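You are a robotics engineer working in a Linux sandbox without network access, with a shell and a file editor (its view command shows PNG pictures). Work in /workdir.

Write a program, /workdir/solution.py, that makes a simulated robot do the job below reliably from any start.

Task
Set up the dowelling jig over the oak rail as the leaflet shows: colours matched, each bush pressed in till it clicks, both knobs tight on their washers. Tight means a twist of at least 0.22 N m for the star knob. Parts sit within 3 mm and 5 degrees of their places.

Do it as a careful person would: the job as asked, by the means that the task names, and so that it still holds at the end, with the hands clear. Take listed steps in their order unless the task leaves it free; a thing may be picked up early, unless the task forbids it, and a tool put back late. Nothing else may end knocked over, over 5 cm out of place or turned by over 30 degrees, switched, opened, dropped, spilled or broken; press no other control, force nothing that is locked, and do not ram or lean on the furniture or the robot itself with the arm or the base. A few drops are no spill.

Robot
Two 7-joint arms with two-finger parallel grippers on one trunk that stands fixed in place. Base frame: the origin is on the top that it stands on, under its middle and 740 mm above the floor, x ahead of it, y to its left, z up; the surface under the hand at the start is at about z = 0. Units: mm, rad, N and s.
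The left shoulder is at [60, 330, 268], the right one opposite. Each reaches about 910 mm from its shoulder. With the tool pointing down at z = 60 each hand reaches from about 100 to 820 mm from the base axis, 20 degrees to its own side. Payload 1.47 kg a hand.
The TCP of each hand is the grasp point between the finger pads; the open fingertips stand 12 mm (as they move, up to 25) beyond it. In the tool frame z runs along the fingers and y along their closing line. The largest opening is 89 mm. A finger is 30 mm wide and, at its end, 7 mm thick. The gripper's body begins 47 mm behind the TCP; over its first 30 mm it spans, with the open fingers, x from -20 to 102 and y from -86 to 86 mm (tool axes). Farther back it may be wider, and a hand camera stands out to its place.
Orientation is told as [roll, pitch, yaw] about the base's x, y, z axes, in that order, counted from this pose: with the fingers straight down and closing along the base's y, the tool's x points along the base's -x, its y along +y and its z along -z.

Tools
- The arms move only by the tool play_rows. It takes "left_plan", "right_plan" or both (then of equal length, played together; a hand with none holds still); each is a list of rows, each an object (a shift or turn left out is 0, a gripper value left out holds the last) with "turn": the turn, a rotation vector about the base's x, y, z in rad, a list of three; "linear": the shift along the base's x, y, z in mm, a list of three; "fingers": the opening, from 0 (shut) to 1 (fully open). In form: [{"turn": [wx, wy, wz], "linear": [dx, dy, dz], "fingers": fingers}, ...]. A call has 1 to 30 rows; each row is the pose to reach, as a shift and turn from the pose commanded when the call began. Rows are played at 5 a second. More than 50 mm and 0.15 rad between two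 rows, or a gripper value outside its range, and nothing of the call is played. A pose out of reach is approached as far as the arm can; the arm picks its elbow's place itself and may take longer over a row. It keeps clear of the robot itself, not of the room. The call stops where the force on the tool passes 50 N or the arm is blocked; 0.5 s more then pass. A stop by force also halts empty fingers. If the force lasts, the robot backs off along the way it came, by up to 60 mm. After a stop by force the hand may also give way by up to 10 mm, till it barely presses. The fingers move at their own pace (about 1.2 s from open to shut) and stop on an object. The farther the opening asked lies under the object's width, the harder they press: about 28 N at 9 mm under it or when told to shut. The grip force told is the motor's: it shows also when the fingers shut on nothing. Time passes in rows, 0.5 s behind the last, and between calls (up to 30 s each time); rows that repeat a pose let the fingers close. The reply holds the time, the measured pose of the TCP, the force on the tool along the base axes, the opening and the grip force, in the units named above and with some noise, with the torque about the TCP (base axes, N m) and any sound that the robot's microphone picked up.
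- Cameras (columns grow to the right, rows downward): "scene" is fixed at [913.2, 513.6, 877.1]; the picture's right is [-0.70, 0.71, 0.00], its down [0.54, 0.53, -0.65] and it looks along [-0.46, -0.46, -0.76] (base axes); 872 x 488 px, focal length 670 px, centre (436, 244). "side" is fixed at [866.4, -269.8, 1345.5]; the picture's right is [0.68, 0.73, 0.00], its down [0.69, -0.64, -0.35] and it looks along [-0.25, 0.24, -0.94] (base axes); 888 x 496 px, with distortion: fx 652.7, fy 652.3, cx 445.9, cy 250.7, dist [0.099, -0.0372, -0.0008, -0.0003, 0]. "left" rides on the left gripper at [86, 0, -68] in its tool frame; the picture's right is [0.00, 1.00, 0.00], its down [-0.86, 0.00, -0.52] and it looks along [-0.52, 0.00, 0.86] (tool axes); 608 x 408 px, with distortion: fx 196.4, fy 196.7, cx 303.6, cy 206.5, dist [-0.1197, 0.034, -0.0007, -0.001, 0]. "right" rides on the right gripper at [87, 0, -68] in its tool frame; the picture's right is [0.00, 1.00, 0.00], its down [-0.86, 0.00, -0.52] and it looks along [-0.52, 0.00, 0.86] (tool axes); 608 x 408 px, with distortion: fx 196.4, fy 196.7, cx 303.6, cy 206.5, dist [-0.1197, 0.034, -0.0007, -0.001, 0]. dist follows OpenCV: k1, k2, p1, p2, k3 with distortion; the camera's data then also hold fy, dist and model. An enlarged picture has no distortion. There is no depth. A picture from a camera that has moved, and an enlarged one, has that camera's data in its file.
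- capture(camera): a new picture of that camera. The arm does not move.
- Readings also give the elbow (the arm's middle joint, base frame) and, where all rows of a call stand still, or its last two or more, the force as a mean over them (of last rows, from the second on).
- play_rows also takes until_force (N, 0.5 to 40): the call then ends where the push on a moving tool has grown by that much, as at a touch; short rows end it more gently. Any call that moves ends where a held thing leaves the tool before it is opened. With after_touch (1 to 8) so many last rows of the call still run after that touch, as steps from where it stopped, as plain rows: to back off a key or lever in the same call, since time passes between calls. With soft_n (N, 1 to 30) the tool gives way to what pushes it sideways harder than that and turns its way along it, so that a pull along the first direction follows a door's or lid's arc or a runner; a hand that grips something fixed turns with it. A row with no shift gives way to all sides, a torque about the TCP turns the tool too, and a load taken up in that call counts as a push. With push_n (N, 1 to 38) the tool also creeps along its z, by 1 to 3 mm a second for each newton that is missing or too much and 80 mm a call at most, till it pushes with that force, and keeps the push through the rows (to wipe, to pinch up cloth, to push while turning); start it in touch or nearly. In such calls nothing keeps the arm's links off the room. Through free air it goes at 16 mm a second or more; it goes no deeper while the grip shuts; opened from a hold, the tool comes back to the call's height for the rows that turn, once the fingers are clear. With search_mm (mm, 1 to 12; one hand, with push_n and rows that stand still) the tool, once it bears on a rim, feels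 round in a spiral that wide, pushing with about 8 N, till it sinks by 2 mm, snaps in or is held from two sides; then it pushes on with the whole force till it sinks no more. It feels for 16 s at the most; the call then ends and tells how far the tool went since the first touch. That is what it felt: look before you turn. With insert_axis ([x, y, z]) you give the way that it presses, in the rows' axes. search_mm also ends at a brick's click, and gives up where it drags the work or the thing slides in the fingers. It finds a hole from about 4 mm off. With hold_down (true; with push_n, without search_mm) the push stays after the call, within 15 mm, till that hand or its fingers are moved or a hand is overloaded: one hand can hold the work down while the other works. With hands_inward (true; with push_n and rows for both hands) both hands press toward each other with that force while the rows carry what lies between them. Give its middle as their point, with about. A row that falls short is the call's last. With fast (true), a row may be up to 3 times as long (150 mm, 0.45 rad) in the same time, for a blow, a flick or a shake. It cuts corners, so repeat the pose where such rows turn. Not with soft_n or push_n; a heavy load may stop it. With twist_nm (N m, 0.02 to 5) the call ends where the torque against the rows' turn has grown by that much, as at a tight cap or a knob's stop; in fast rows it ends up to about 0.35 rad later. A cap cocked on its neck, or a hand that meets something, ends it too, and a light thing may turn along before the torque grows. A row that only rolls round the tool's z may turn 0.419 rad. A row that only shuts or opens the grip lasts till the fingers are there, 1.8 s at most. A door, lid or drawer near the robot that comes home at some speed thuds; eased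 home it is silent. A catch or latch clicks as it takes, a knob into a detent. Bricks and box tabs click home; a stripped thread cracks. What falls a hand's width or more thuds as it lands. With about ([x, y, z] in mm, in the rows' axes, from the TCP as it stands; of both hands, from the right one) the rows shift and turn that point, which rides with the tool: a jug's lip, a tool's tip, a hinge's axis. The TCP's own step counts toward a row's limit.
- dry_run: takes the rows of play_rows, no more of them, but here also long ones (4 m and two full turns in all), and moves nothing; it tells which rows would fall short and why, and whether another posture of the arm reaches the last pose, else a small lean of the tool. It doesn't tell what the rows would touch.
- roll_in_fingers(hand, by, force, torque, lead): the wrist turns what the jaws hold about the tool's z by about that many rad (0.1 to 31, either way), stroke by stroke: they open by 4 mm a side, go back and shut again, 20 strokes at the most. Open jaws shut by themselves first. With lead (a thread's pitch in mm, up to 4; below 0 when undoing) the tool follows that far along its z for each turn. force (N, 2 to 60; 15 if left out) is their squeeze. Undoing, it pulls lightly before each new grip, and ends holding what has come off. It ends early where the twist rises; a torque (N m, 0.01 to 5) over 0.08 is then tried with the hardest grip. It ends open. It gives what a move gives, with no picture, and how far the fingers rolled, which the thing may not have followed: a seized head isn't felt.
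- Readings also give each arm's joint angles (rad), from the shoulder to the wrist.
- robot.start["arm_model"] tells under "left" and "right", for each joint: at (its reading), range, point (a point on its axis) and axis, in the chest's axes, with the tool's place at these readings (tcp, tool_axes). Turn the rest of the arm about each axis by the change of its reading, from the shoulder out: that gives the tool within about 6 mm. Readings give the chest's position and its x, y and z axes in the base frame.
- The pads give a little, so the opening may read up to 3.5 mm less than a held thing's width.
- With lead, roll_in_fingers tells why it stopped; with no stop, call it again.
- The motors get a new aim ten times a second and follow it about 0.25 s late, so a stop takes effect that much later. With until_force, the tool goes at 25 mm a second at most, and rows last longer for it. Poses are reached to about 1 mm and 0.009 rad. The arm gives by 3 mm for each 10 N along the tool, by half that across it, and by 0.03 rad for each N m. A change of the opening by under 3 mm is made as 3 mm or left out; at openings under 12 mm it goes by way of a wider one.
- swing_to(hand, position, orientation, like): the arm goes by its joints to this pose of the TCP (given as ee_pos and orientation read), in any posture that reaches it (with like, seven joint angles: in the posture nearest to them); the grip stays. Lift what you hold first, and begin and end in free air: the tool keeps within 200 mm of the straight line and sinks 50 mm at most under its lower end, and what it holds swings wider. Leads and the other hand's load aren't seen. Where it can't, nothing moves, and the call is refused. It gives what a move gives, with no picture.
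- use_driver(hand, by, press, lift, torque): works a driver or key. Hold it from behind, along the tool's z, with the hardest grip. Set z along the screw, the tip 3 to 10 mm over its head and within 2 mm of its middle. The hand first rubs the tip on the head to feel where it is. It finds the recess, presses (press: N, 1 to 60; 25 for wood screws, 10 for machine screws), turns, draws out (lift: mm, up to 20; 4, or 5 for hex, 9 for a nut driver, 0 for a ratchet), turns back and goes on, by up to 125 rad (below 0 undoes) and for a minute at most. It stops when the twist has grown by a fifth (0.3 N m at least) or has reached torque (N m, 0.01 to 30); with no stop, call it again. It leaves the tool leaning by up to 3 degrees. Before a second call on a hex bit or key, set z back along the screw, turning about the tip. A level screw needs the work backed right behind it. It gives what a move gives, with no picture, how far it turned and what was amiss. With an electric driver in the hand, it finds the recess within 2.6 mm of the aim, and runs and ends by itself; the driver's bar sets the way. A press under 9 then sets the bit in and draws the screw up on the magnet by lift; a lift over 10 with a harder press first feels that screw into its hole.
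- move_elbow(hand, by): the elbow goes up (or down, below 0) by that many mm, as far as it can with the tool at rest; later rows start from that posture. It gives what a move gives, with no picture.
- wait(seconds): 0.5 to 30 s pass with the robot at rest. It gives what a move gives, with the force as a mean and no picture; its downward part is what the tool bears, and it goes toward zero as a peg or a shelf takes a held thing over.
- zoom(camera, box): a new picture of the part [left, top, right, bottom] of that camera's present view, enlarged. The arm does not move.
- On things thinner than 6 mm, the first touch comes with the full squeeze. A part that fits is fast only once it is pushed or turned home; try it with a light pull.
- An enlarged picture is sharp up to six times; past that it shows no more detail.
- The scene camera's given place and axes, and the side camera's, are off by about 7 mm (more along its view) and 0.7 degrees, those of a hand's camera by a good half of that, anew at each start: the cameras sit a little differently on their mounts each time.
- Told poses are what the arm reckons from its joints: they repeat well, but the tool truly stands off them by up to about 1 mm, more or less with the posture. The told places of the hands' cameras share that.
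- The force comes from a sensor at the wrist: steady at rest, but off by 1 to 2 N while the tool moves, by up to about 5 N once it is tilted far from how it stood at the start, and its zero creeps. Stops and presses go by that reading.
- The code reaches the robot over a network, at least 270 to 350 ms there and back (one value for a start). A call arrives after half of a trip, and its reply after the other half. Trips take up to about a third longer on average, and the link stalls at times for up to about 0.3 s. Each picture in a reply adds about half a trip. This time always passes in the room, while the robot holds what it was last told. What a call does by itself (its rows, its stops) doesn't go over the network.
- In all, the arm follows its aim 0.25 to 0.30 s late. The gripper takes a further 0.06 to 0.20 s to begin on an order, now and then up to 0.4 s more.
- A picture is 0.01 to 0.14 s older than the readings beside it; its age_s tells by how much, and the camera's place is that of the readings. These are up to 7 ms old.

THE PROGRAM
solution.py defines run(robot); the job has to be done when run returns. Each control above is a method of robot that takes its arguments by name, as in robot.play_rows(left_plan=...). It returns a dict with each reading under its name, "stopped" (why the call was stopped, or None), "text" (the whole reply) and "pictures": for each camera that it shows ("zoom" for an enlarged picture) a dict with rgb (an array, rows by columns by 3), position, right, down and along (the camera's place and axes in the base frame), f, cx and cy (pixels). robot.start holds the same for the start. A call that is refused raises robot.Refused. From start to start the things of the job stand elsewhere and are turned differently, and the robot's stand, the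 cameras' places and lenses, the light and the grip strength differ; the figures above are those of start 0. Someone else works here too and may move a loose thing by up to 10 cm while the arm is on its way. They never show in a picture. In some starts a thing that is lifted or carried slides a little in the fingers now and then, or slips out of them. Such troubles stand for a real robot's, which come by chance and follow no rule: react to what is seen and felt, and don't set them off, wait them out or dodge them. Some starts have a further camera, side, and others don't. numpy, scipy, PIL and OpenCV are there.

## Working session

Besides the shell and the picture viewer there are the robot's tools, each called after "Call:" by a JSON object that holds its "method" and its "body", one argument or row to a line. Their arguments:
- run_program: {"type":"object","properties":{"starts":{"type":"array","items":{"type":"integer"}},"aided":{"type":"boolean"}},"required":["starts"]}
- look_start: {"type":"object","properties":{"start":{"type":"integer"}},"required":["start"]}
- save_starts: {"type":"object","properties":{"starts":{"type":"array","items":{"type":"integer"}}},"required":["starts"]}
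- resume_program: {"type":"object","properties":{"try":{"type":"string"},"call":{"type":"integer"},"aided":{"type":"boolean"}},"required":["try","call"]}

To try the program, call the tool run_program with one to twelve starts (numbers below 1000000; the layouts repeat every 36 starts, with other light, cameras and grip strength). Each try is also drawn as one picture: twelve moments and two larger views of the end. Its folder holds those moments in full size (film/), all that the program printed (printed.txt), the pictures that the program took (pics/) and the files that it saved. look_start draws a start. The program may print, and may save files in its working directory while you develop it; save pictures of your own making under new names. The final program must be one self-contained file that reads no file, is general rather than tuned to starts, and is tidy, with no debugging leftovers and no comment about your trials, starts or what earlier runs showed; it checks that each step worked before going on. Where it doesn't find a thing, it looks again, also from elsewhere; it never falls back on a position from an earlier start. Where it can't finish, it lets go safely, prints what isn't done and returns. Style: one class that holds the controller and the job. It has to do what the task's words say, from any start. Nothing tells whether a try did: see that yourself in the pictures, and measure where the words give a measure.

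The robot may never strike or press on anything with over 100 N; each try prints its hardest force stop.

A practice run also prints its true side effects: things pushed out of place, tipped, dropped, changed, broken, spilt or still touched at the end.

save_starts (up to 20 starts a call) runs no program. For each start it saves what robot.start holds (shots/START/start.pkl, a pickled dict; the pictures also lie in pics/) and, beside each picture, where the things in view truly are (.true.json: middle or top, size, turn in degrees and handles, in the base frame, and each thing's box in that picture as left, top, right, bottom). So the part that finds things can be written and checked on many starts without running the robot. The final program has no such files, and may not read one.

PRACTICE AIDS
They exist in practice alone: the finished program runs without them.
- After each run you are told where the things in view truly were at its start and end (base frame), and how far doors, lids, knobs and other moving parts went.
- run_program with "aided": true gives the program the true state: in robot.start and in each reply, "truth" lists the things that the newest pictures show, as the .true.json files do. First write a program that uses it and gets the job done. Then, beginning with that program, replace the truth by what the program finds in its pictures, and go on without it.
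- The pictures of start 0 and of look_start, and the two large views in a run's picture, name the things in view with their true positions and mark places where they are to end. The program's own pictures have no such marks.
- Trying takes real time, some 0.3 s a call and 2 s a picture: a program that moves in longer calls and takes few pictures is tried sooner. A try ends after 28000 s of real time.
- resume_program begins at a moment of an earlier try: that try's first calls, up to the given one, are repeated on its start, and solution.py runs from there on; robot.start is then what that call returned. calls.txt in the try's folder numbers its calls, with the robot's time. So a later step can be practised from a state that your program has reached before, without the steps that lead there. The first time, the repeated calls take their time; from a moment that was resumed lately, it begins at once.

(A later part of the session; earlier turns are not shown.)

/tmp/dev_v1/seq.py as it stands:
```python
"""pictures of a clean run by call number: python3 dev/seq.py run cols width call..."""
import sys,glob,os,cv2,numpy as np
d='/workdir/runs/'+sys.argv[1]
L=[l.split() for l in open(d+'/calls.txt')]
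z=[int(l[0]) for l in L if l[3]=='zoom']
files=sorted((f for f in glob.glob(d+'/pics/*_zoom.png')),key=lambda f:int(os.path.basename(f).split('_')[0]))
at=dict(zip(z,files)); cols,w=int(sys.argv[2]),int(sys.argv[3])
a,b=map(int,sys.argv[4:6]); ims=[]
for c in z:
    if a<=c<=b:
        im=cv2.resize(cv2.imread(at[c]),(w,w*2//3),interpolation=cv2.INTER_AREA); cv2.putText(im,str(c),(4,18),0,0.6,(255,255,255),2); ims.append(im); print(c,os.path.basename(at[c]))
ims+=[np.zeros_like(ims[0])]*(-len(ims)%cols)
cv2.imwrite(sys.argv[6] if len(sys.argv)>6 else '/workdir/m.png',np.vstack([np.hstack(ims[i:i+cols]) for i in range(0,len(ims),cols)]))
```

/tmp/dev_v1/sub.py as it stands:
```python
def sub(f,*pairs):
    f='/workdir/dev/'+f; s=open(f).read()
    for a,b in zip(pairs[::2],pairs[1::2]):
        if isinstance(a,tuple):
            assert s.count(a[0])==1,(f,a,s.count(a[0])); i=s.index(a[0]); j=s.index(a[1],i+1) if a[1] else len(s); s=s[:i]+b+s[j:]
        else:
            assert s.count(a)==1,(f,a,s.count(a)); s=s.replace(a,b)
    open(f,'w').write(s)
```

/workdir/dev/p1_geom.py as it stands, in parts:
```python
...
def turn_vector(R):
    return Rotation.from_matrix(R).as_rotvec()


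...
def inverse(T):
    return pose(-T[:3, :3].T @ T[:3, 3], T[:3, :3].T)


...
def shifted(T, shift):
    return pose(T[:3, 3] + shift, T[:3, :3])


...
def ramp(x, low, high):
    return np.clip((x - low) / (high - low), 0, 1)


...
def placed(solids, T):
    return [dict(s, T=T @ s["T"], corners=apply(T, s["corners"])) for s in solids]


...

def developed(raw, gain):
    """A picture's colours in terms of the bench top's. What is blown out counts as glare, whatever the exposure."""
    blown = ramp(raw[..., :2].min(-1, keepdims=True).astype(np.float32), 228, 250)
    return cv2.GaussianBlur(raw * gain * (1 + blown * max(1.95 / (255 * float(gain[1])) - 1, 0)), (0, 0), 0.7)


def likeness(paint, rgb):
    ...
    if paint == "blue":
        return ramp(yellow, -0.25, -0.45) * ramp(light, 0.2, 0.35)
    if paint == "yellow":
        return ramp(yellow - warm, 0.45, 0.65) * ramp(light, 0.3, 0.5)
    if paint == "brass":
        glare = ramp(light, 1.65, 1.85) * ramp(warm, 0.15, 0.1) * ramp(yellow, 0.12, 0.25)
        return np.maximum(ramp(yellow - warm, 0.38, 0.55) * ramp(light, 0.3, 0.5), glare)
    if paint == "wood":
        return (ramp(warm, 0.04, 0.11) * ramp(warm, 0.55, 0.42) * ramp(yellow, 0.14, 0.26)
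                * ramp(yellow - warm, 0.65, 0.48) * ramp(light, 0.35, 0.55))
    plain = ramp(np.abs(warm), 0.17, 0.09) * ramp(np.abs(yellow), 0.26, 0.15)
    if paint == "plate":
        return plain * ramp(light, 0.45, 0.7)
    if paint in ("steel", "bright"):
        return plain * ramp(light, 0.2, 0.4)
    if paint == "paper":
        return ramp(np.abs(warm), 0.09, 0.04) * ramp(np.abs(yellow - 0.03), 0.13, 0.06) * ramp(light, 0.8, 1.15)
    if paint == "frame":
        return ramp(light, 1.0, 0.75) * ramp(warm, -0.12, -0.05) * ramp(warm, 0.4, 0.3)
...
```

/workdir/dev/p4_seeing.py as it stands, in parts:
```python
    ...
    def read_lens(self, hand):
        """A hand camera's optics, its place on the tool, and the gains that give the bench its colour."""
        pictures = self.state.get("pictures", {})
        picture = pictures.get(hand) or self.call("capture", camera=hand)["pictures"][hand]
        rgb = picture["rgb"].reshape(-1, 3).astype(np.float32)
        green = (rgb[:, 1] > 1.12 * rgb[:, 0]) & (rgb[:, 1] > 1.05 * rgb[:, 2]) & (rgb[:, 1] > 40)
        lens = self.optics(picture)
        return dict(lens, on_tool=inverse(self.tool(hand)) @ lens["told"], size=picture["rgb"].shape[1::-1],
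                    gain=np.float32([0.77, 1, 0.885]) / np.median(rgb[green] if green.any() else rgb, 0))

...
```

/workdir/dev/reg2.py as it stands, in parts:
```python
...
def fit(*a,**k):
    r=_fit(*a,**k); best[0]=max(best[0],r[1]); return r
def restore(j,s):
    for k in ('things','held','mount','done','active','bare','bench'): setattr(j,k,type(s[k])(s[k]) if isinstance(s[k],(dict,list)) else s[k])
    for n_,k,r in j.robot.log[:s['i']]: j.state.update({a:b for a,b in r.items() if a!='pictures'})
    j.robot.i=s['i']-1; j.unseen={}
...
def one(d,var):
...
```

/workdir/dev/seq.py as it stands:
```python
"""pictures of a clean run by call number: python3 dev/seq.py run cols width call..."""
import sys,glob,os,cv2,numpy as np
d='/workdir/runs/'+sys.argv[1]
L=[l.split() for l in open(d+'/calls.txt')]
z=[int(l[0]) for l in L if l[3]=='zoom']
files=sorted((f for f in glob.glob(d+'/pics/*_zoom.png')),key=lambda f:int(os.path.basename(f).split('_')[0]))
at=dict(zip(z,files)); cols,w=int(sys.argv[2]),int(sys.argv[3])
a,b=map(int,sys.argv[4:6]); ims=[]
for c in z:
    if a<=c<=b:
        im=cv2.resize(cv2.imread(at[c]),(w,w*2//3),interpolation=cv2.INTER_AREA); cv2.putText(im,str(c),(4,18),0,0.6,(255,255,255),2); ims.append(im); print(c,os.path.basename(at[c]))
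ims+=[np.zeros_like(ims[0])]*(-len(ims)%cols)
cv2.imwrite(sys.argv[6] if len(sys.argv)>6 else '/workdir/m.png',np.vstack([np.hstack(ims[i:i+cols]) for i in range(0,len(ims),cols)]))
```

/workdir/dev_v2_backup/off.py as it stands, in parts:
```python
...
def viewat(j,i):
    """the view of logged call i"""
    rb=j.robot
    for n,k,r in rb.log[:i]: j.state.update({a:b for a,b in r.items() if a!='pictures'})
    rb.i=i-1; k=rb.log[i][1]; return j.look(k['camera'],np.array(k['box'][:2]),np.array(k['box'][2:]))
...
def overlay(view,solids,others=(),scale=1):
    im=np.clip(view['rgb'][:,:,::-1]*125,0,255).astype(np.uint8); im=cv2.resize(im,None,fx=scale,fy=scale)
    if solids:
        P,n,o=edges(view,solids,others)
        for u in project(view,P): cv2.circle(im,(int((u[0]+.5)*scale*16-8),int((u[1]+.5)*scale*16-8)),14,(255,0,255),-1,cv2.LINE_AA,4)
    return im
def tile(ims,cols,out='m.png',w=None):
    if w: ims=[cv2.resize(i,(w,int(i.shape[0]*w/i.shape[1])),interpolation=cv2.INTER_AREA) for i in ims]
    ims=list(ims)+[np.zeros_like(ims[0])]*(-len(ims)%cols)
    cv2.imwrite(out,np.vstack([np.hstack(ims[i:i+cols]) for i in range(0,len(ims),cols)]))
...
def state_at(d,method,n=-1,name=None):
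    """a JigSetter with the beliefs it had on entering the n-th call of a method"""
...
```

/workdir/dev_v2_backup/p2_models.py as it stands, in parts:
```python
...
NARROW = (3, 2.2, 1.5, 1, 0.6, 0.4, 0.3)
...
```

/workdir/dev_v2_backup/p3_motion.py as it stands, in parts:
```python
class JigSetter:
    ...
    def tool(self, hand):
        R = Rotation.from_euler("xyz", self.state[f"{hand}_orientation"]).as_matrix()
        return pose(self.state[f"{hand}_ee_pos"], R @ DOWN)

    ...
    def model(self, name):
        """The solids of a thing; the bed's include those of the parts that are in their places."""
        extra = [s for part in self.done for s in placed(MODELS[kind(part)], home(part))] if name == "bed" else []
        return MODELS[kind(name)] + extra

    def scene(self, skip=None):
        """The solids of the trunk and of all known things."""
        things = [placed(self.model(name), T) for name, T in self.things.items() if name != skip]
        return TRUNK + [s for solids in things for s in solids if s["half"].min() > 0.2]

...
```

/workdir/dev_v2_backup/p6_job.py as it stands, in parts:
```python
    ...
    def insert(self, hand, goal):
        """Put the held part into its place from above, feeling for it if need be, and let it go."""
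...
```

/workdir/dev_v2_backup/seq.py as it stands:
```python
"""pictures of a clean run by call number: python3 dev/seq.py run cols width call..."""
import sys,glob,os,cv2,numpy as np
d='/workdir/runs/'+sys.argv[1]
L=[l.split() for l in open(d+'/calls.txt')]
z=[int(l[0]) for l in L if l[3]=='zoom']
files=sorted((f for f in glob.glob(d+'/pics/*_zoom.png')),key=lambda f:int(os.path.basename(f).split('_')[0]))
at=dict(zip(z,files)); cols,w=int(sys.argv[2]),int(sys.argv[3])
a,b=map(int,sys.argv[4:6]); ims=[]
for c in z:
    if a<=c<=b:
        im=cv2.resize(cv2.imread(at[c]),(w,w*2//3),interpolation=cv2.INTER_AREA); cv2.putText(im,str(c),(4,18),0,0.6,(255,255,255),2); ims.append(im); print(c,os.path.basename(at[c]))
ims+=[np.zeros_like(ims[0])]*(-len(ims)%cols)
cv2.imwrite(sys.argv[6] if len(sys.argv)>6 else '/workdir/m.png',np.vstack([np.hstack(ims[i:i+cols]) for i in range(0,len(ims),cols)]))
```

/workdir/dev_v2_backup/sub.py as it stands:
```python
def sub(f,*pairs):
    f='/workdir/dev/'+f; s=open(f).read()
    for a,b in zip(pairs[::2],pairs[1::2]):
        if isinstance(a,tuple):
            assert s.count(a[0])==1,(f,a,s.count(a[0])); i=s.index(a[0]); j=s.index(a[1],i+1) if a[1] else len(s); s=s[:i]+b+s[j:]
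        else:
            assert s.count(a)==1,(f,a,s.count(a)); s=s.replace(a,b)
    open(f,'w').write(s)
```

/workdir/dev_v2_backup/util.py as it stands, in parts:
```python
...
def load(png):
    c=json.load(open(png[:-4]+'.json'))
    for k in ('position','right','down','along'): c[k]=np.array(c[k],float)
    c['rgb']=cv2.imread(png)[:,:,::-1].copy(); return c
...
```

View /workdir/m.png

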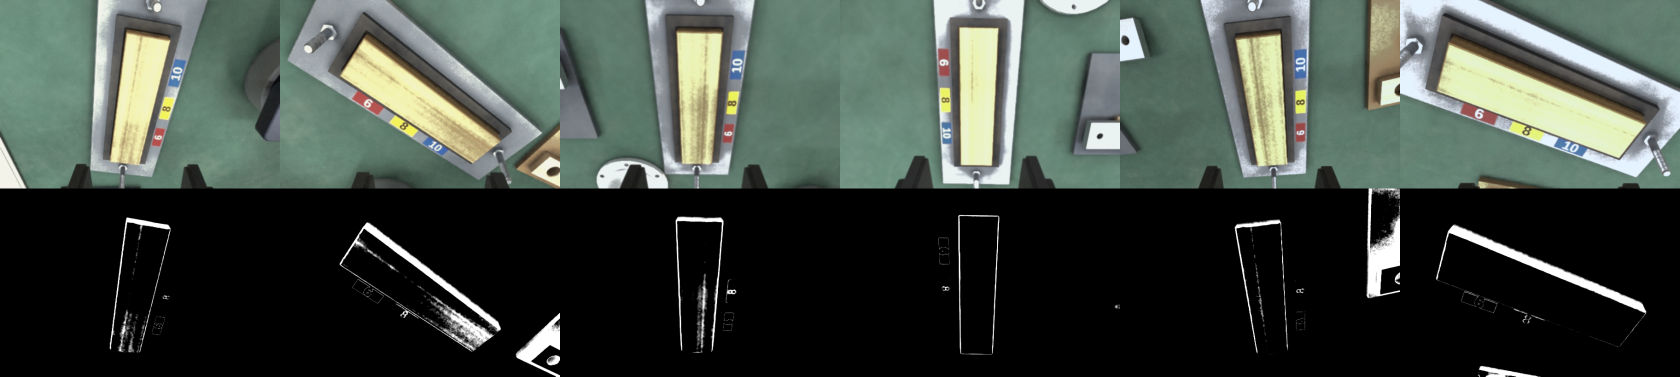

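```bash
cd /workdir && python3 - <<'E'
import sys; sys.path.insert(0,'dev')
from sub import sub
sub('p1_geom.py','''        return (ramp(warm, 0.04, 0.11) * ramp(warm, 0.55, 0.42) * ramp(yellow, 0.14, 0.26)
                * ramp(yellow - warm, 0.65, 0.48) * ramp(light, 0.35, 0.55))
''','''        glare = ramp(light, 1.2, 1.35) * ramp(yellow, 0.1, 0.2)
        return (np.maximum(ramp(warm, 0.04, 0.11) * ramp(yellow, 0.14, 0.26), glare) * ramp(warm, 0.55, 0.42)
                * ramp(yellow - warm, 0.65, 0.48) * ramp(light, 0.35, 0.55))
''')
E
(python3 dev/reg2.py '1.45 1.3 1.55,1.12,0.9 1.55,0.9,1.12' runs/035_start{116,126,109} > /tmp/n0.txt 2>&1 &  python3 dev/reg2.py '1.45 1.3 1.55,1.12,0.9 1.55,0.9,1.12' runs/035_start{115,120,138} > /tmp/n145.txt 2>&1; wait); cat /tmp/n0.txt /tmp/n145.txt | cut -c1-700
```

```text
035_116 low: measur yellow@173 0.52
   (1.45,) n 55 
   (1.3,) n 55 
   (1.55, 1.12, 0.9) n 55 large leaflet@0 e3.1 t0 0.68>0.28; measur blue@209 e3.2 t8 0.76>0.78
   (1.55, 0.9, 1.12) n 55 measur blue@209 e3.2 t8 0.76>0.78; measur washer 1@278 e2.1 t2 0.91>0.94
035_126 low: measur yellow@182 0.54 examin knob 2@399 0.22
   (1.45,) n 88 measur knob 2@392 e12.1 t9 0.70>0.94
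   (1.3,) n 88 
   (1.55, 1.12, 0.9) n 88 large leaflet@0 LOST 0.80>0.11
   (1.55, 0.9, 1.12) n 88 large leaflet@0 LOST 0.80>0.00; large bed@0 LOST 0.78>0.00; large board@0 LOST 0.77>0.24; large rail@0 e6.1 t5 0.94>0.73; large bar@0 e0.6 t2 0.84>0.43; large tray@0 LOST 0.75>0.00; glance bed@78 e0.3 t0 0.82>0.00; measur rail@82 e7.2 t1 0.97>0.80; glance bar@94 e0.9 t1 0.90>0.43; measur bar@99 LOST 0.86>0.25; glance bed@103 e0.2 t0 0.82>0.33; measur bar@105 LOST 0.90>0.31; measur bar@107 e0.6 t0 0.88>0.36; examin bar@112 e0.3 t0 0.85>0.49; glance bed@125 e0.2 t0 0.90>0.37; glance bed@185 e1.7 t0 0.89>0.27; glance bed@221 e0.8 t0 0.89>0.28; glance bed@255 e0.4 t0 0.90>0.28; glance bed@290 e0.5 t0 0.90>0.37; glance knob 1@307 e0.8 t0 0.85>0.21; measur knob 1@312 e0.3
035_109 low: measur blue@211 0.61 measur blue@213 0.50 glance knob 1@416 0.61
   (1.45,) n 91 
   (1.3,) n 91 large leaflet@0 e0.5 t0 0.64>0.43
   (1.55, 1.12, 0.9) n 91 large leaflet@0 LOST 0.64>0.25
   (1.55, 0.9, 1.12) n 91 
035_115 low: glance blue@212 0.56
   (1.45,) n 84 
   (1.3,) n 84 
   (1.55, 1.12, 0.9) n 84 
   (1.55, 0.9, 1.12) n 84 
035_120 low: measur yellow@158 0.52 measur yellow@163 0.59
   (1.45,) n 80 large leaflet@0 e1.9 t0 0.71>0.42
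   (1.3,) n 80 large leaflet@0 e2.4 t0 0.71>0.29
   (1.55, 1.12, 0.9) n 80 large leaflet@0 e2.3 t0 0.71>0.37
   (1.55, 0.9, 1.12) n 80 
035_138 low: measur yellow@201 0.56
   (1.45,) n 89 
   (1.3,) n 89 
   (1.55, 1.12, 0.9) n 89 large leaflet@0 LOST 0.75>0.10
   (1.55, 0.9, 1.12) n 89 large leaflet@0 LOST 0.75>0.00; large bed@0 LOST 0.68>0.00; large board@0 e866.0 t0 0.79>0.39; large rail@0 e8.9 t4 0.88>0.75; large tray@0 e607.3 t0 0.65>0.38; glance bed@80 e0.3 t0 0.77>0.18; measur bar@101 e0.1 t0 0.91>0.52; glance bed@104 e0.1 t0 0.90>0.32; measur bar@106 e0.5 t1 0.82>0.59; measur red@145 e0.9 t42 0.85>0.66; glance bed@167 e0.8 t0 0.92>0.23; glance bed@210 e0.5 t0 0.84>0.28; glance bed@244 e1.4 t0 0.88>0.47; measur blue@245 e1.9 t1 0.80>0.65; glance bed@280 e0.9 t0 0.91>0.38; glance bed@301 e0.7 t0 0.88>0.37; glance knob 1@316 e3.1 t1 0.88>0.43; measur knob 1@321 e10.5 t29 0.94>0.61; glance bed@323 e0.7 t0 0.90>0.40; examin knob 1@332 e0.4 t0 0.
```

```bash
cd /workdir && cat > /tmp/b.py <<'E'
import glob,cv2,numpy as np,os,re
out={}
for d in sorted(glob.glob('/workdir/runs/*'))+sorted(glob.glob('/workdir/shots/*')):
    s=int(re.search(r'(\d+)$',d).group(1))
    for h in('left','right'):
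        f=glob.glob(d+f'/pics/000_{h}.png')
        if not f or (s,h) in out: continue
        rgb=cv2.imread(f[0])[:,:,::-1].reshape(-1,3).astype(np.float32)
        g=(rgb[:,1]>1.12*rgb[:,0])&(rgb[:,1]>1.05*rgb[:,2])&(rgb[:,1]>40)
        g2=(rgb[:,1]>1.12*rgb[:,0])&(rgb[:,1]>.9*rgb[:,2])&(rgb[:,1]>60)
        m=np.median(rgb[g],0); m2=np.median(rgb[g2],0)
        out[s,h]=(m[1]/m[0],m[1]/m[2],g.mean(),m2[1]/m2[0],m2[1]/m2[2],g2.mean(),255/m[1],*(255*np.array([.77,1,.885])/m)[[0,2]])
A=np.array(list(out.values())); np.set_printoptions(precision=3,suppress=True,linewidth=150)
print(len(A)); print(np.percentile(A,[0,2,10,50,90,98,100],axis=0))
K=list(out)
for i in np.argsort(A[:,4])[:4]: print(K[i],A[i])
for i in np.argsort(A[:,2])[:4]: print(K[i],A[i])
E
python3 /tmp/b.py
```

```text
142
[[1.145 1.05  0.042 1.145 1.041 0.169 1.433 1.393 1.376]
 [1.172 1.077 0.182 1.173 1.077 0.205 1.602 1.53  1.576]
 [1.207 1.102 0.25  1.207 1.1   0.262 1.723 1.678 1.737]
 [1.276 1.163 0.312 1.276 1.161 0.32  1.954 1.906 2.015]
 [1.35  1.232 0.385 1.344 1.232 0.391 2.215 2.206 2.351]
 [1.377 1.273 0.418 1.375 1.273 0.418 2.406 2.364 2.605]
 [1.408 1.316 0.428 1.4   1.316 0.432 3.    2.975 3.271]]
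(54, 'right') [1.404 1.05  0.042 1.4   1.041 0.313 2.04  2.206 1.896]
(34, 'right') [1.292 1.069 0.249 1.289 1.059 0.313 2.056 2.045 1.945]
(44, 'right') [1.364 1.074 0.361 1.364 1.074 0.391 1.747 1.835 1.659]
(54, 'left') [1.316 1.078 0.321 1.316 1.078 0.333 2.04  2.067 1.945]
(54, 'right') [1.404 1.05  0.042 1.4   1.041 0.313 2.04  2.206 1.896]
(89, 'right') [1.147 1.316 0.169 1.147 1.316 0.169 2.04  1.801 2.376]
(40, 'right') [1.284 1.11  0.18  1.297 1.11  0.194 1.947 1.925 1.913]
(4, 'right') [1.333 1.091 0.182 1.337 1.092 0.196 2.125 2.182 2.052]
```

```bash
cd /workdir && python3 - <<'E'
import sys; sys.path.insert(0,'dev')
from sub import sub
sub('p1_geom.py','''def developed(raw, gain):
    """A picture's colours in terms of the bench top's. What is blown out counts as glare, whatever the exposure."""
    blown = ramp(raw[..., :2].min(-1, keepdims=True).astype(np.float32), 228, 250)
    return cv2.GaussianBlur(raw * gain * (1 + blown * max(1.95 / (255 * float(gain[1])) - 1, 0)), (0, 0), 0.7)
''','''def white_balance(raw):
    """The gains that give the bench top, the greenest large surface in a picture, its true colour and brightness 1."""
    rgb = cv2.blur(raw, (3, 3)).reshape(-1, 3).astype(np.float32)
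    rgb = rgb[rgb.min(1) > 30]
    tints = np.log(rgb[:, 1:2] / rgb[:, ::2])
    greenness = (tints + (0, 0.1)).min(1)
    green = greenness >= np.percentile(greenness, 85)
    for _ in range(3):
        apart = np.linalg.norm(tints - np.median(tints[green], 0), axis=1)
        green = apart < apart.min() + 0.1
    return np.float32([0.77, 1, 0.885]) / np.median(rgb[green], 0)


def developed(raw, gain):
    """A picture's balanced colours. What is blown out gets no cast and counts as glare, whatever the exposure."""
    rgb, blown = raw * gain, ramp(raw.astype(np.float32), 230, 250)
    rgb += blown * (rgb.max(-1, keepdims=True) - rgb)
    rgb *= 1 + blown[..., :2].min(-1, keepdims=True) * max(1.95 / (255 * float(gain[1])) - 1, 0)
    return cv2.GaussianBlur(rgb, (0, 0), 0.7)
''')
sub('p4_seeing.py','''        rgb = picture["rgb"].reshape(-1, 3).astype(np.float32)
        green = (rgb[:, 1] > 1.12 * rgb[:, 0]) & (rgb[:, 1] > 1.05 * rgb[:, 2]) & (rgb[:, 1] > 40)
''','','''gain=np.float32([0.77, 1, 0.885]) / np.median(rgb[green] if green.any() else rgb, 0))''','''gain=white_balance(picture["rgb"]))''')
E
cat > /tmp/b.py <<'E'
exec(open('/workdir/dev/off.py').read())
import re
out={}
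for d in sorted(glob.glob('/workdir/runs/*'))+sorted(glob.glob('/workdir/shots/*')):
    s=int(re.search(r'(\d+)$',d).group(1))
    for h in('left','right'):
        f=glob.glob(d+f'/pics/000_{h}.png')
        if not f or (s,h) in out: continue
        raw=cv2.imread(f[0])[:,:,::-1].copy(); rgb=raw.reshape(-1,3).astype(np.float32)
        g=(rgb[:,1]>1.12*rgb[:,0])&(rgb[:,1]>1.05*rgb[:,2])&(rgb[:,1]>40)
        old=np.float32([0.77, 1, 0.885])/np.median(rgb[g],0); new=white_balance(raw); r=new/old
        dev=max(np.abs(white_balance(np.clip(raw*np.array(c),0,255).astype(np.uint8))*c/new-1).max() for c in((1.15,1,.87),(.87,1,1.15),(1.1,1,1.1),(.9,1,.9),(.7,.7,.7)))
        out[s,h]=(r[1],r[0]/r[1],r[2]/r[1],dev)
A=np.array(list(out.values())); np.set_printoptions(precision=3); K=list(out)
print(new.dtype,developed(raw,new).dtype); print(np.percentile(A,[0,2,10,50,90,98,100],axis=0))
for i in np.argsort(-np.abs(A[:,:3]-1).max(1))[:4]: print(K[i],A[i])
for i in np.argsort(-A[:,3])[:3]: print(K[i],A[i])
E
python3 /tmp/b.py
```

```text
float32 float32
[[0.991 0.974 0.988 0.006]
 [0.992 0.99  0.99  0.006]
 [0.993 1.    0.991 0.007]
 [1.    1.    1.    0.01 ]
 [1.    1.007 1.006 0.016]
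 [1.    1.009 1.009 0.059]
 [1.009 1.011 1.01  0.442]]
(89, 'right') [1.008 0.974 0.992 0.009]
(19, 'left') [1.    1.    0.988 0.011]
(11, 'right') [1.    1.011 1.    0.01 ]
(27, 'right') [1.    1.011 1.    0.012]
(88, 'left') [1.    1.    1.    0.442]
(54, 'right') [0.992 0.997 0.991 0.295]
(32, 'right') [0.994 1.006 1.006 0.232]
```

```bash
cd /workdir && cat > /tmp/b.py <<'E'
exec(open('/workdir/dev/off.py').read())
ims=[]
for s,h in((88,'left'),(54,'right'),(32,'right')):
    raw=cv2.imread(glob.glob(f'runs/*start{s}/pics/000_{h}.png')[0])[:,:,::-1].copy(); new=white_balance(raw); ims.append(raw[:,:,::-1])
    for c in((1.15,1,.87),(.87,1,1.15),(1.1,1,1.1),(.9,1,.9),(.7,.7,.7)):
        print(s,c,white_balance(np.clip(raw*np.array(c),0,255).astype(np.uint8))*c/new)
tile(ims,3,w=450)
E
python3 /tmp/b.py
```

```text
88 (1.15, 1, 0.87) [1. 1. 1.]
88 (0.87, 1, 1.15) [0.56 0.7  0.74]
88 (1.1, 1, 1.1) [1. 1. 1.]
88 (0.9, 1, 0.9) [1.01 1.   1.  ]
88 (0.7, 0.7, 0.7) [1.01 1.   1.01]
54 (1.15, 1, 0.87) [1. 1. 1.]
54 (0.87, 1, 1.15) [0.71 1.08 1.16]
54 (1.1, 1, 1.1) [1. 1. 1.]
54 (0.9, 1, 0.9) [1.   1.   1.01]
54 (0.7, 0.7, 0.7) [1.   1.   1.01]
32 (1.15, 1, 0.87) [1.01 1.   1.  ]
32 (0.87, 1, 1.15) [0.77 0.99 0.89]
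32 (1.1, 1, 1.1) [1.01 1.   1.  ]
32 (0.9, 1, 0.9) [1.01 1.   1.  ]
32 (0.7, 0.7, 0.7) [1.01 1.01 1.  ]
```

View /workdir/m.png

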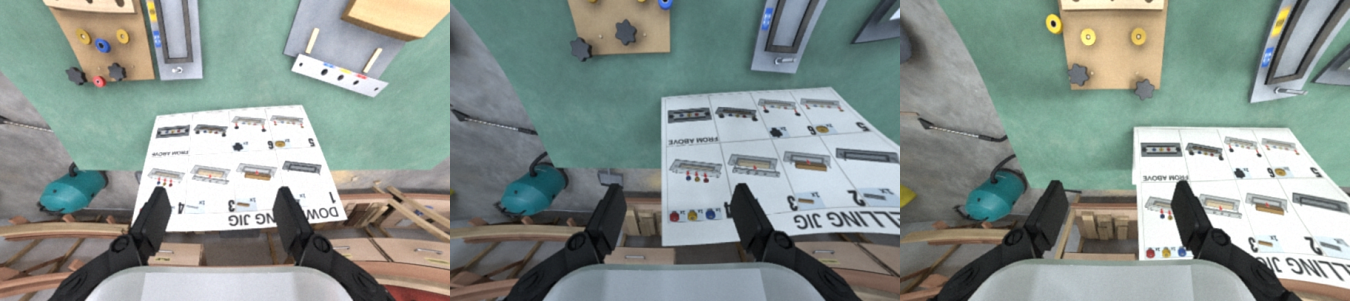

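```bash
cd /workdir && sed -i 's/greenness = (tints + (0, 0.1)).min(1)/greenness = (tints + (0, 0.35)).min(1)/' dev/p1_geom.py && cat > /tmp/b.py <<'E'
exec(open('/workdir/dev/off.py').read())
import re
out={}
for d in sorted(glob.glob('/workdir/runs/*'))+sorted(glob.glob('/workdir/shots/*')):
    s=int(re.search(r'(\d+)$',d).group(1))
    for h in('left','right'):
        f=glob.glob(d+f'/pics/000_{h}.png')
        if not f or (s,h) in out: continue
        raw=cv2.imread(f[0])[:,:,::-1].copy(); rgb=raw.reshape(-1,3).astype(np.float32)
        g=(rgb[:,1]>1.12*rgb[:,0])&(rgb[:,1]>1.05*rgb[:,2])&(rgb[:,1]>40)
        old=np.float32([0.77, 1, 0.885])/np.median(rgb[g],0); new=white_balance(raw); r=new/old
        dev=max(np.abs(white_balance(np.clip(raw*np.array(c),0,255).astype(np.uint8))*c/new-1).max() for c in((1.15,1,.87),(.87,1,1.15),(1.1,1,1.1),(.9,1,.9),(.7,.7,.7)))
        out[s,h]=(r[1],r[0]/r[1],r[2]/r[1],dev)
A=np.array(list(out.values())); np.set_printoptions(precision=3); K=list(out)
print(np.percentile(A,[0,2,50,98,100],axis=0))
for i in np.argsort(-A[:,3])[:3]: print(K[i],A[i])
E
python3 /tmp/b.py
(python3 dev/reg2.py '1.4 1.55,1.12,0.9 1.55,0.9,1.12' runs/035_start{116,126,109} > /tmp/n0.txt 2>&1 &  python3 dev/reg2.py '1.4 1.55,1.12,0.9 1.55,0.9,1.12' runs/035_start{115,120,138} > /tmp/n145.txt 2>&1; wait); cat /tmp/n0.txt /tmp/n145.txt | cut -c1-500
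```

```text
[[0.991 0.974 0.988 0.006]
 [0.992 0.99  0.99  0.006]
 [1.    1.    1.    0.01 ]
 [1.    1.009 1.009 0.017]
 [1.009 1.011 1.01  0.021]]
(20, 'left') [1.    1.    1.    0.021]
(12, 'left') [1.    1.    1.    0.018]
(92, 'left') [1.    1.    0.99  0.018]
035_116 low: measur yellow@173 0.52
   (1.4,) n 55 
   (1.55, 1.12, 0.9) n 55 
   (1.55, 0.9, 1.12) n 55 
035_126 low: measur yellow@182 0.54 examin knob 2@399 0.21
   (1.4,) n 88 measur knob 2@392 e12.2 t9 0.70>0.94; measur knob 2@394 e12.4 t9 0.71>0.87
   (1.55, 1.12, 0.9) n 88 
   (1.55, 0.9, 1.12) n 88 
035_109 low: measur blue@211 0.61 measur blue@213 0.50 glance knob 1@416 0.61
   (1.4,) n 91 
   (1.55, 1.12, 0.9) n 91 
   (1.55, 0.9, 1.12) n 91 
035_115 low: glance blue@212 0.56
   (1.4,) n 84 
   (1.55, 1.12, 0.9) n 84 
   (1.55, 0.9, 1.12) n 84 
035_120 low: measur yellow@158 0.52 measur yellow@163 0.59
   (1.4,) n 80 
   (1.55, 1.12, 0.9) n 80 
   (1.55, 0.9, 1.12) n 80 
035_138 low: measur yellow@201 0.56
   (1.4,) n 89 
   (1.55, 1.12, 0.9) n 89 
   (1.55, 0.9, 1.12) n 89 
```

```bash
cd /workdir
awk '$1>=362 && $1<=450' runs/035_start126/out.txt | cut -c1-200; python3 dev/seq.py 035_start126 4 380 376 404 m.png | tr '\n' ' '
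```

```text
374 860s tighten knob 1 
378 868s  examine knob 1 s0.81 [348.7 207.5  75.9] t0 err[-0.2 -0.5 -1.2] t0 rel [ 0.3 -0.2 -0.3]
378 868s install knob 1 
378 868s PLAN knob 2 left home c2.7 [ 0.   0.  16.9] 13 tilts -29 -30 cpu 0.9
379 872s  route 2
381 876s  route 2
384 882s  glance knob 2 s0.87 d [ 0.3 -0.2 -0.5] [8. 1. 3.] 
386 889s  lower -0.3 F [ 1.1  0.5 -0.1]
389 893s  held s0.82 [-8.2 -0.2 28.8] d [-7.9 -0.8 11.6] [ 1. 94. -6.] o 36.4 Fz -0.6
389 893s pick knob 2 True
391 897s  glance bed s0.86 d [ 0.3  1.  -0.2] [-0.  0.  1.] 
392 897s  held s0.70 [-9.3 -0.  29.7] d [-1.1  0.2  0.9] [-1. -6.  3.] o 36.4 Fz -0.4
394 901s  held s0.71 [-10.1  -0.1  30.3] d [-0.7 -0.1  0.6] [ 1. -1. -0.] o 36.4 Fz -0.3
396 905s  lower 0.1 F [ 1.7 -0.3 -0.2]
398 910s insert left 
402 917s !! examine the knob 2 isn't where it was
402 917s PRINT Setback: the knob 2 isn't where it was.
402 917s back_off 
428 972s  route 2
431 978s survey bed(231,212,1 t0) leaflet(512,170,3 t0) board(249,-119,0 t0) tray(244,502,0 t0) knob 2(209,125,20 t57)
431 978s PLAN knob 2 left home c4.0 [-3.   0.  19.7] 7 tilts 6 -45 cpu 1.5
437 994s  glance knob 2 s0.64 d [-0.   0.6 -0.6] [ -2. -15.  87.] 
439 1000s  lower 0.3 F [ 0.9  0.2 -0.1]
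442 1004s  held s0.76 [-6.   0.1 21.1] d [-2.8 -0.4  0.4] [  2.  77. -10.] o 36.8 Fz -0.7
442 1004s pick knob 2 True
444 1008s  glance bed s0.83 d [-0.5 -0.7 -0.6] [-1. -1. -3.] 
445 1008s  held s0.73 [-6.8  0.1 21.8] d [-0.8 -0.   0.7] [  2.   4. -10.] o 36.8 Fz -0.5
447 1012s  held s0.74 [-7.1  0.1 21.7] d [-0.3  0.  -0.1] [ 0. -3. -1.] o 36.8 Fz -0.5
449 1016s  lower 8.7 F [-0.8 -1.4 -3.5]
379 435_zoom.png 384 440_zoom.png 386 442_zoom.png 387 443_zoom.png 389 446_zoom.png 395 452_zoom.png 397 454_zoom.png 400 457_zoom.png 401 458_zoom.png 402 459_zoom.png 403 460_zoom.png 
```

View /workdir/m.png

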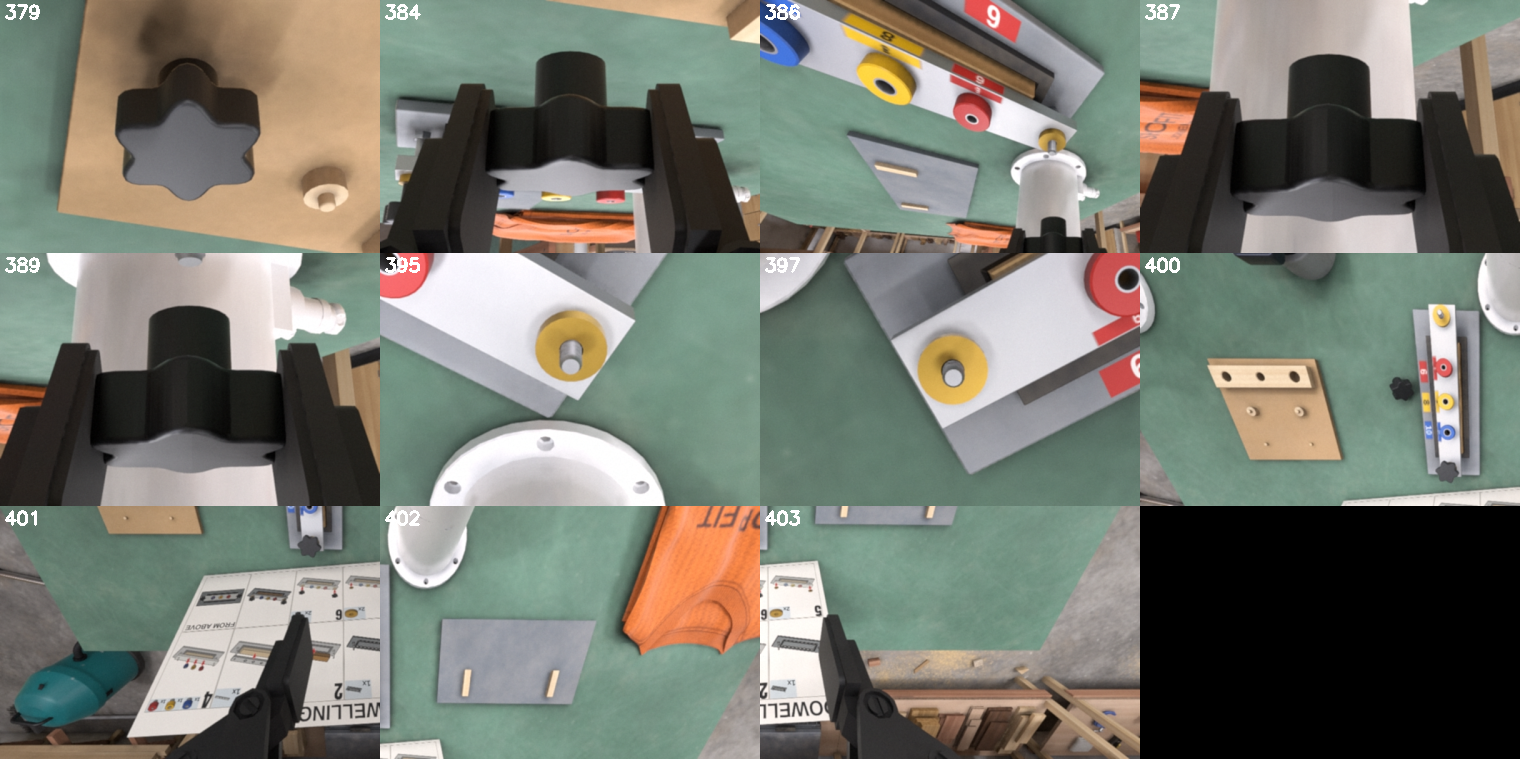

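```bash
cd /workdir && cat > /tmp/d.py <<'E'
import sys; sys.argv=['x','0']
exec(open('/workdir/dev/reg2.py').read().split('def one(d,var)')[0])
d='runs/035_start126'; j=state_at(d,'install',0); ims=[]
s=[s for s in pickle.load(open(d+'/snaps.pkl','rb')) if s['i']==389 and s['method']=='measure_held'][0]; restore(j,s)
hand='left'; (name,expected),tool,scene=j.held[hand],j.tool(hand),j.scene(); model=j.model(name); axes=tool[:3,:3]; expected=shifted(expected,-expected[1,3]*Y)
view=viewat(j,389); views=[dict(view,own=view['fingers'])]; spread=(4,.25,4,.012,.15,.03)
ims.append(overlay(view,placed(model,tool@expected),view['fingers']))
for R in (NARROW[3:],NARROW[:1],NARROW[:2],NARROW[:3],NARROW):
    T,sc=fit(model,tool@expected,views,scene,spread,R,axes); G=inverse(tool)@T
    print(R,(G-expected)[:3,3],turn_vector(G[:3,:3]@expected[:3,:3].T),sc); ims.append(overlay(view,placed(model,T),view['fingers']))
tile(ims,3,w=500)
E
python3 /tmp/d.py; grep -h -B1 -A0 "pick knob" runs/0{21,22,28,31,35}*/out.txt | grep held | sed 's/.*held //' | sed 's/\[[^]]*\] d//' | cut -c1-45 | sort | column -c 190
```

```text
(1, 0.6, 0.4, 0.3) [-2.22 -0.06  2.97] [ 0.   -0.06 -0.  ] 0.6756379314362897
(3,) [-2.08 -0.03  3.51] [ 0. -0. -0.] 0.6363795955134706
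(3, 2.2) [-3.23 -0.05  5.12] [ 0.    0.02 -0.  ] 0.6560845647957282
(3, 2.2, 1.5) [-3.94 -0.09  5.83] [ 0.    0.01 -0.  ] 0.6935712944860689
(3, 2.2, 1.5, 1, 0.6, 0.4, 0.3) [-3.04 -0.1   4.1 ] [ 0.   -0.04 -0.  ] 0.698210316991185bash: column: command not found
```

View /workdir/m.png

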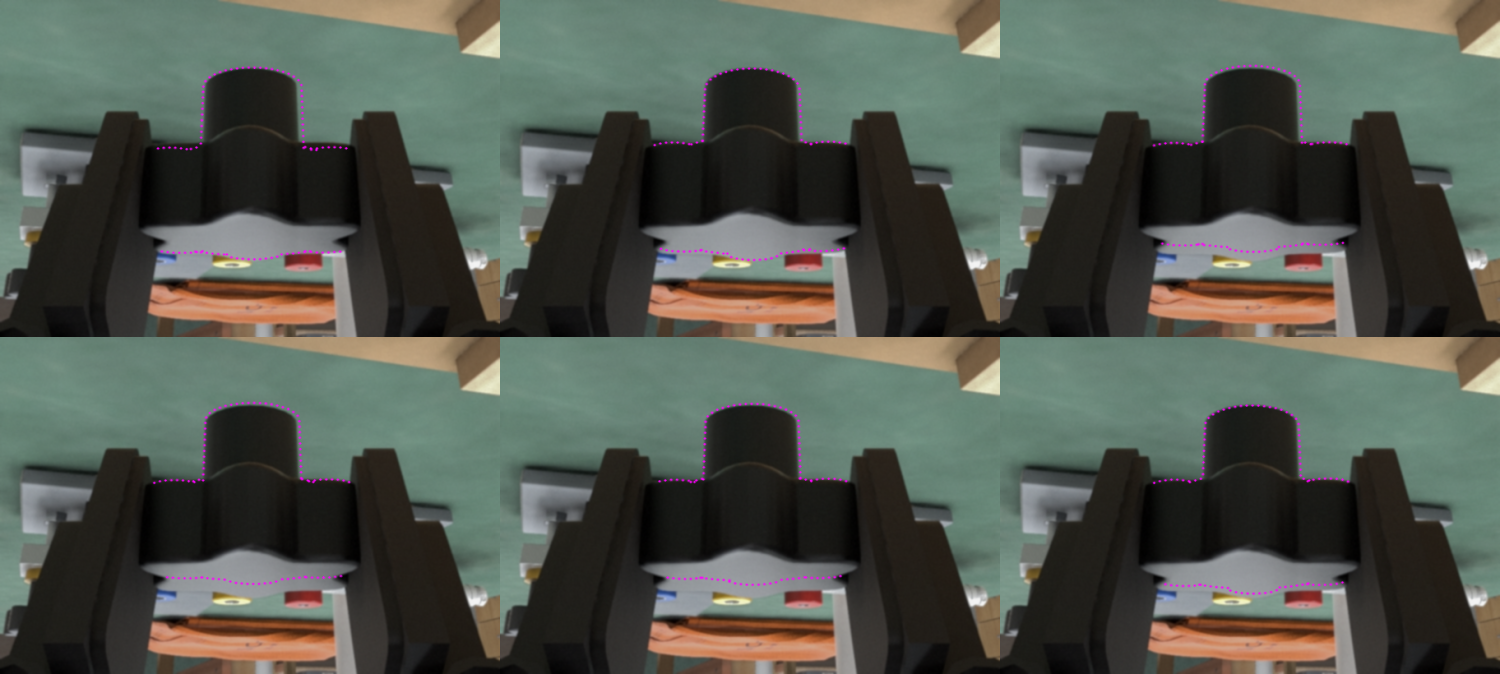

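```bash
cd /workdir && cat > /tmp/e.py <<'E'
import glob,re,numpy as np,collections
np.set_printoptions(precision=1,suppress=True,linewidth=170)
num=lambda s:np.array(s.split(),float)
first=collections.defaultdict(list); later=collections.defaultdict(list); low=collections.defaultdict(list)
for f in sorted(glob.glob('/workdir/runs/0[23]*/out.txt')):
    if '020_' in f: continue
    part=None;n=0;L=open(f).read().splitlines()
    for q,l in enumerate(L):
        m=re.search(r'PLAN (\w+)',l)
        if m: part=m.group(1); n=0
        m=re.search(r'held s(\S+) \[(.*?)\] d \[(.*?)\] \[(.*?)\]',l)
        if m:
            d=num(m.group(3)); (later if n else first)[part].append((*d,float(m.group(1)),num(m.group(4))[1])); 
            if np.linalg.norm(d[[0,2]])>4: print(f.split('/')[3].replace('_start','_'),l.split()[0],part,'later' if n else 'first',m.group(1),d,num(m.group(4))[1])
            n+=1
        if ' insert ' in l and '!!' not in l:
            m=[re.search(r'lower (\S+)',x) for x in L[max(q-4,0):q]]; m=[x for x in m if x]
            if m: low[part].append(float(m[-1].group(1)))
for k,v in first.items():
    v=np.array(v); w=np.array(later[k]); print(k,len(v),'first median',np.median(v,0)[:3],'sd',1.48*np.median(abs(v-np.median(v,0)),0)[:3],'later',np.median(w,0)[:3],'score pct',np.percentile(v[:,3]*100,[5,50]),'lower',np.percentile(low[k],[0,3,10,50,90,100]))
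E
python3 /tmp/e.py
```

```text
021_45 80 rail later 0.96 [2.  0.3 5.9] 5.0
021_45 103 bar later 0.82 [0.1 0.6 5.5] 5.0
021_45 177 red first 0.55 [-6.   0.2  7.4] -59.0
021_45 216 yellow later 0.65 [-3.3  0.3  3.5] 185.0
021_45 266 blue first 0.48 [-5.3  0.2  5.2] -85.0
021_54 161 yellow first 0.80 [-3.8 -0.2  5.2] 68.0
022_50 220 blue first 0.74 [-4.1  0.7  7. ] 33.0
022_50 223 blue later 0.81 [ 3.5 -0.1 -2.7] 5.0
022_60 124 red first 0.81 [-2.8 -0.   4. ] 51.0
022_60 146 red later 0.87 [-4.2  0.1  7.1] 130.0
022_89 169 bar first 0.92 [-12.4   0.5   0.1] 1.0
022_89 195 red later 0.66 [-5.1 -0.1  4.6] -248.0
022_89 197 red later 0.71 [ 2.9  0.2 -2.8] 199.0
022_89 297 washer first 0.73 [-6.6 -0.   7.2] -182.0
028_28 358 washer later 0.59 [-0.3  0.1  7.6] 465.0
029_27 10 yellow later 0.61 [-2.3 -0.2  4.3] 183.0
031_43 238 red later 0.85 [-2.6  0.2  4. ] 204.0
031_70 338 red first 0.67 [-4.1  0.5  3.5] -39.0
035_109 324 blue first 0.73 [-2.6 -0.4  3.6] -15.0
035_116 157 yellow later 0.79 [-3. -0.  3.] 93.0
035_116 278 washer first 0.91 [ 4.2 -0.5 -7.7] 589.0
035_122 150 red first 0.87 [-2.4 -0.7  3.4] -49.0
035_126 389 knob first 0.82 [-7.9 -0.8 11.6] 94.0
035_138 106 bar later 0.82 [-0.6 -0.1  5.2] -13.0
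035_138 145 red later 0.85 [-0.4  0.2  5.5] 194.0
035_138 168 red later 0.89 [2.6 0.2 3.3] -48.0
rail 38 first median [-0.1  0.2  0.3] sd [0.3 0.4 0.7] later [ 0.1 -0.1  0. ] score pct [71.5 95.5] lower [0.9 1.  1.5 3.  6.1 6.8]
bar 36 first median [0.1 0.2 0.2] sd [0.5 0.5 0.4] later [0.1 0.  0. ] score pct [73. 86.] lower [ 0.9  1.   1.2  1.8 23.  33.4]
red 50 first median [-0.9  0.1  1.1] sd [1.  0.3 1.2] later [ 0.   0.  -0.1] score pct [68.3 83.5] lower [ 0.7  1.4  2.3  8.1 10.4 11.5]
yellow 39 first median [-0.8  0.   1.2] sd [1.  0.3 1.5] later [-0.2  0.   0.1] score pct [48.1 65. ] lower [ 1.2  1.3  1.9  4.8 10.3 12. ]
blue 34 first median [-1.1  0.   1.4] sd [1.3 0.3 1.5] later [0.  0.  0.1] score pct [60.6 74. ] lower [ 1.   1.1  1.8  8.9 10.3 11.6]
washer 52 first median [ 0.3  0.  -0.3] sd [0.5 0.4 0.7] later [ 0.   0.  -0.1] score pct [74.5 92. ] lower [ 0.6  1.3  1.8  3.3 19.  22.6]
knob 54 first median [-0.6  0.   0.5] sd [0.7 0.3 0.7] later [-0.1  0.   0.2] score pct [75.7 88. ] lower [ 0.1  7.6  7.9 11.  13.5 16.2]
```

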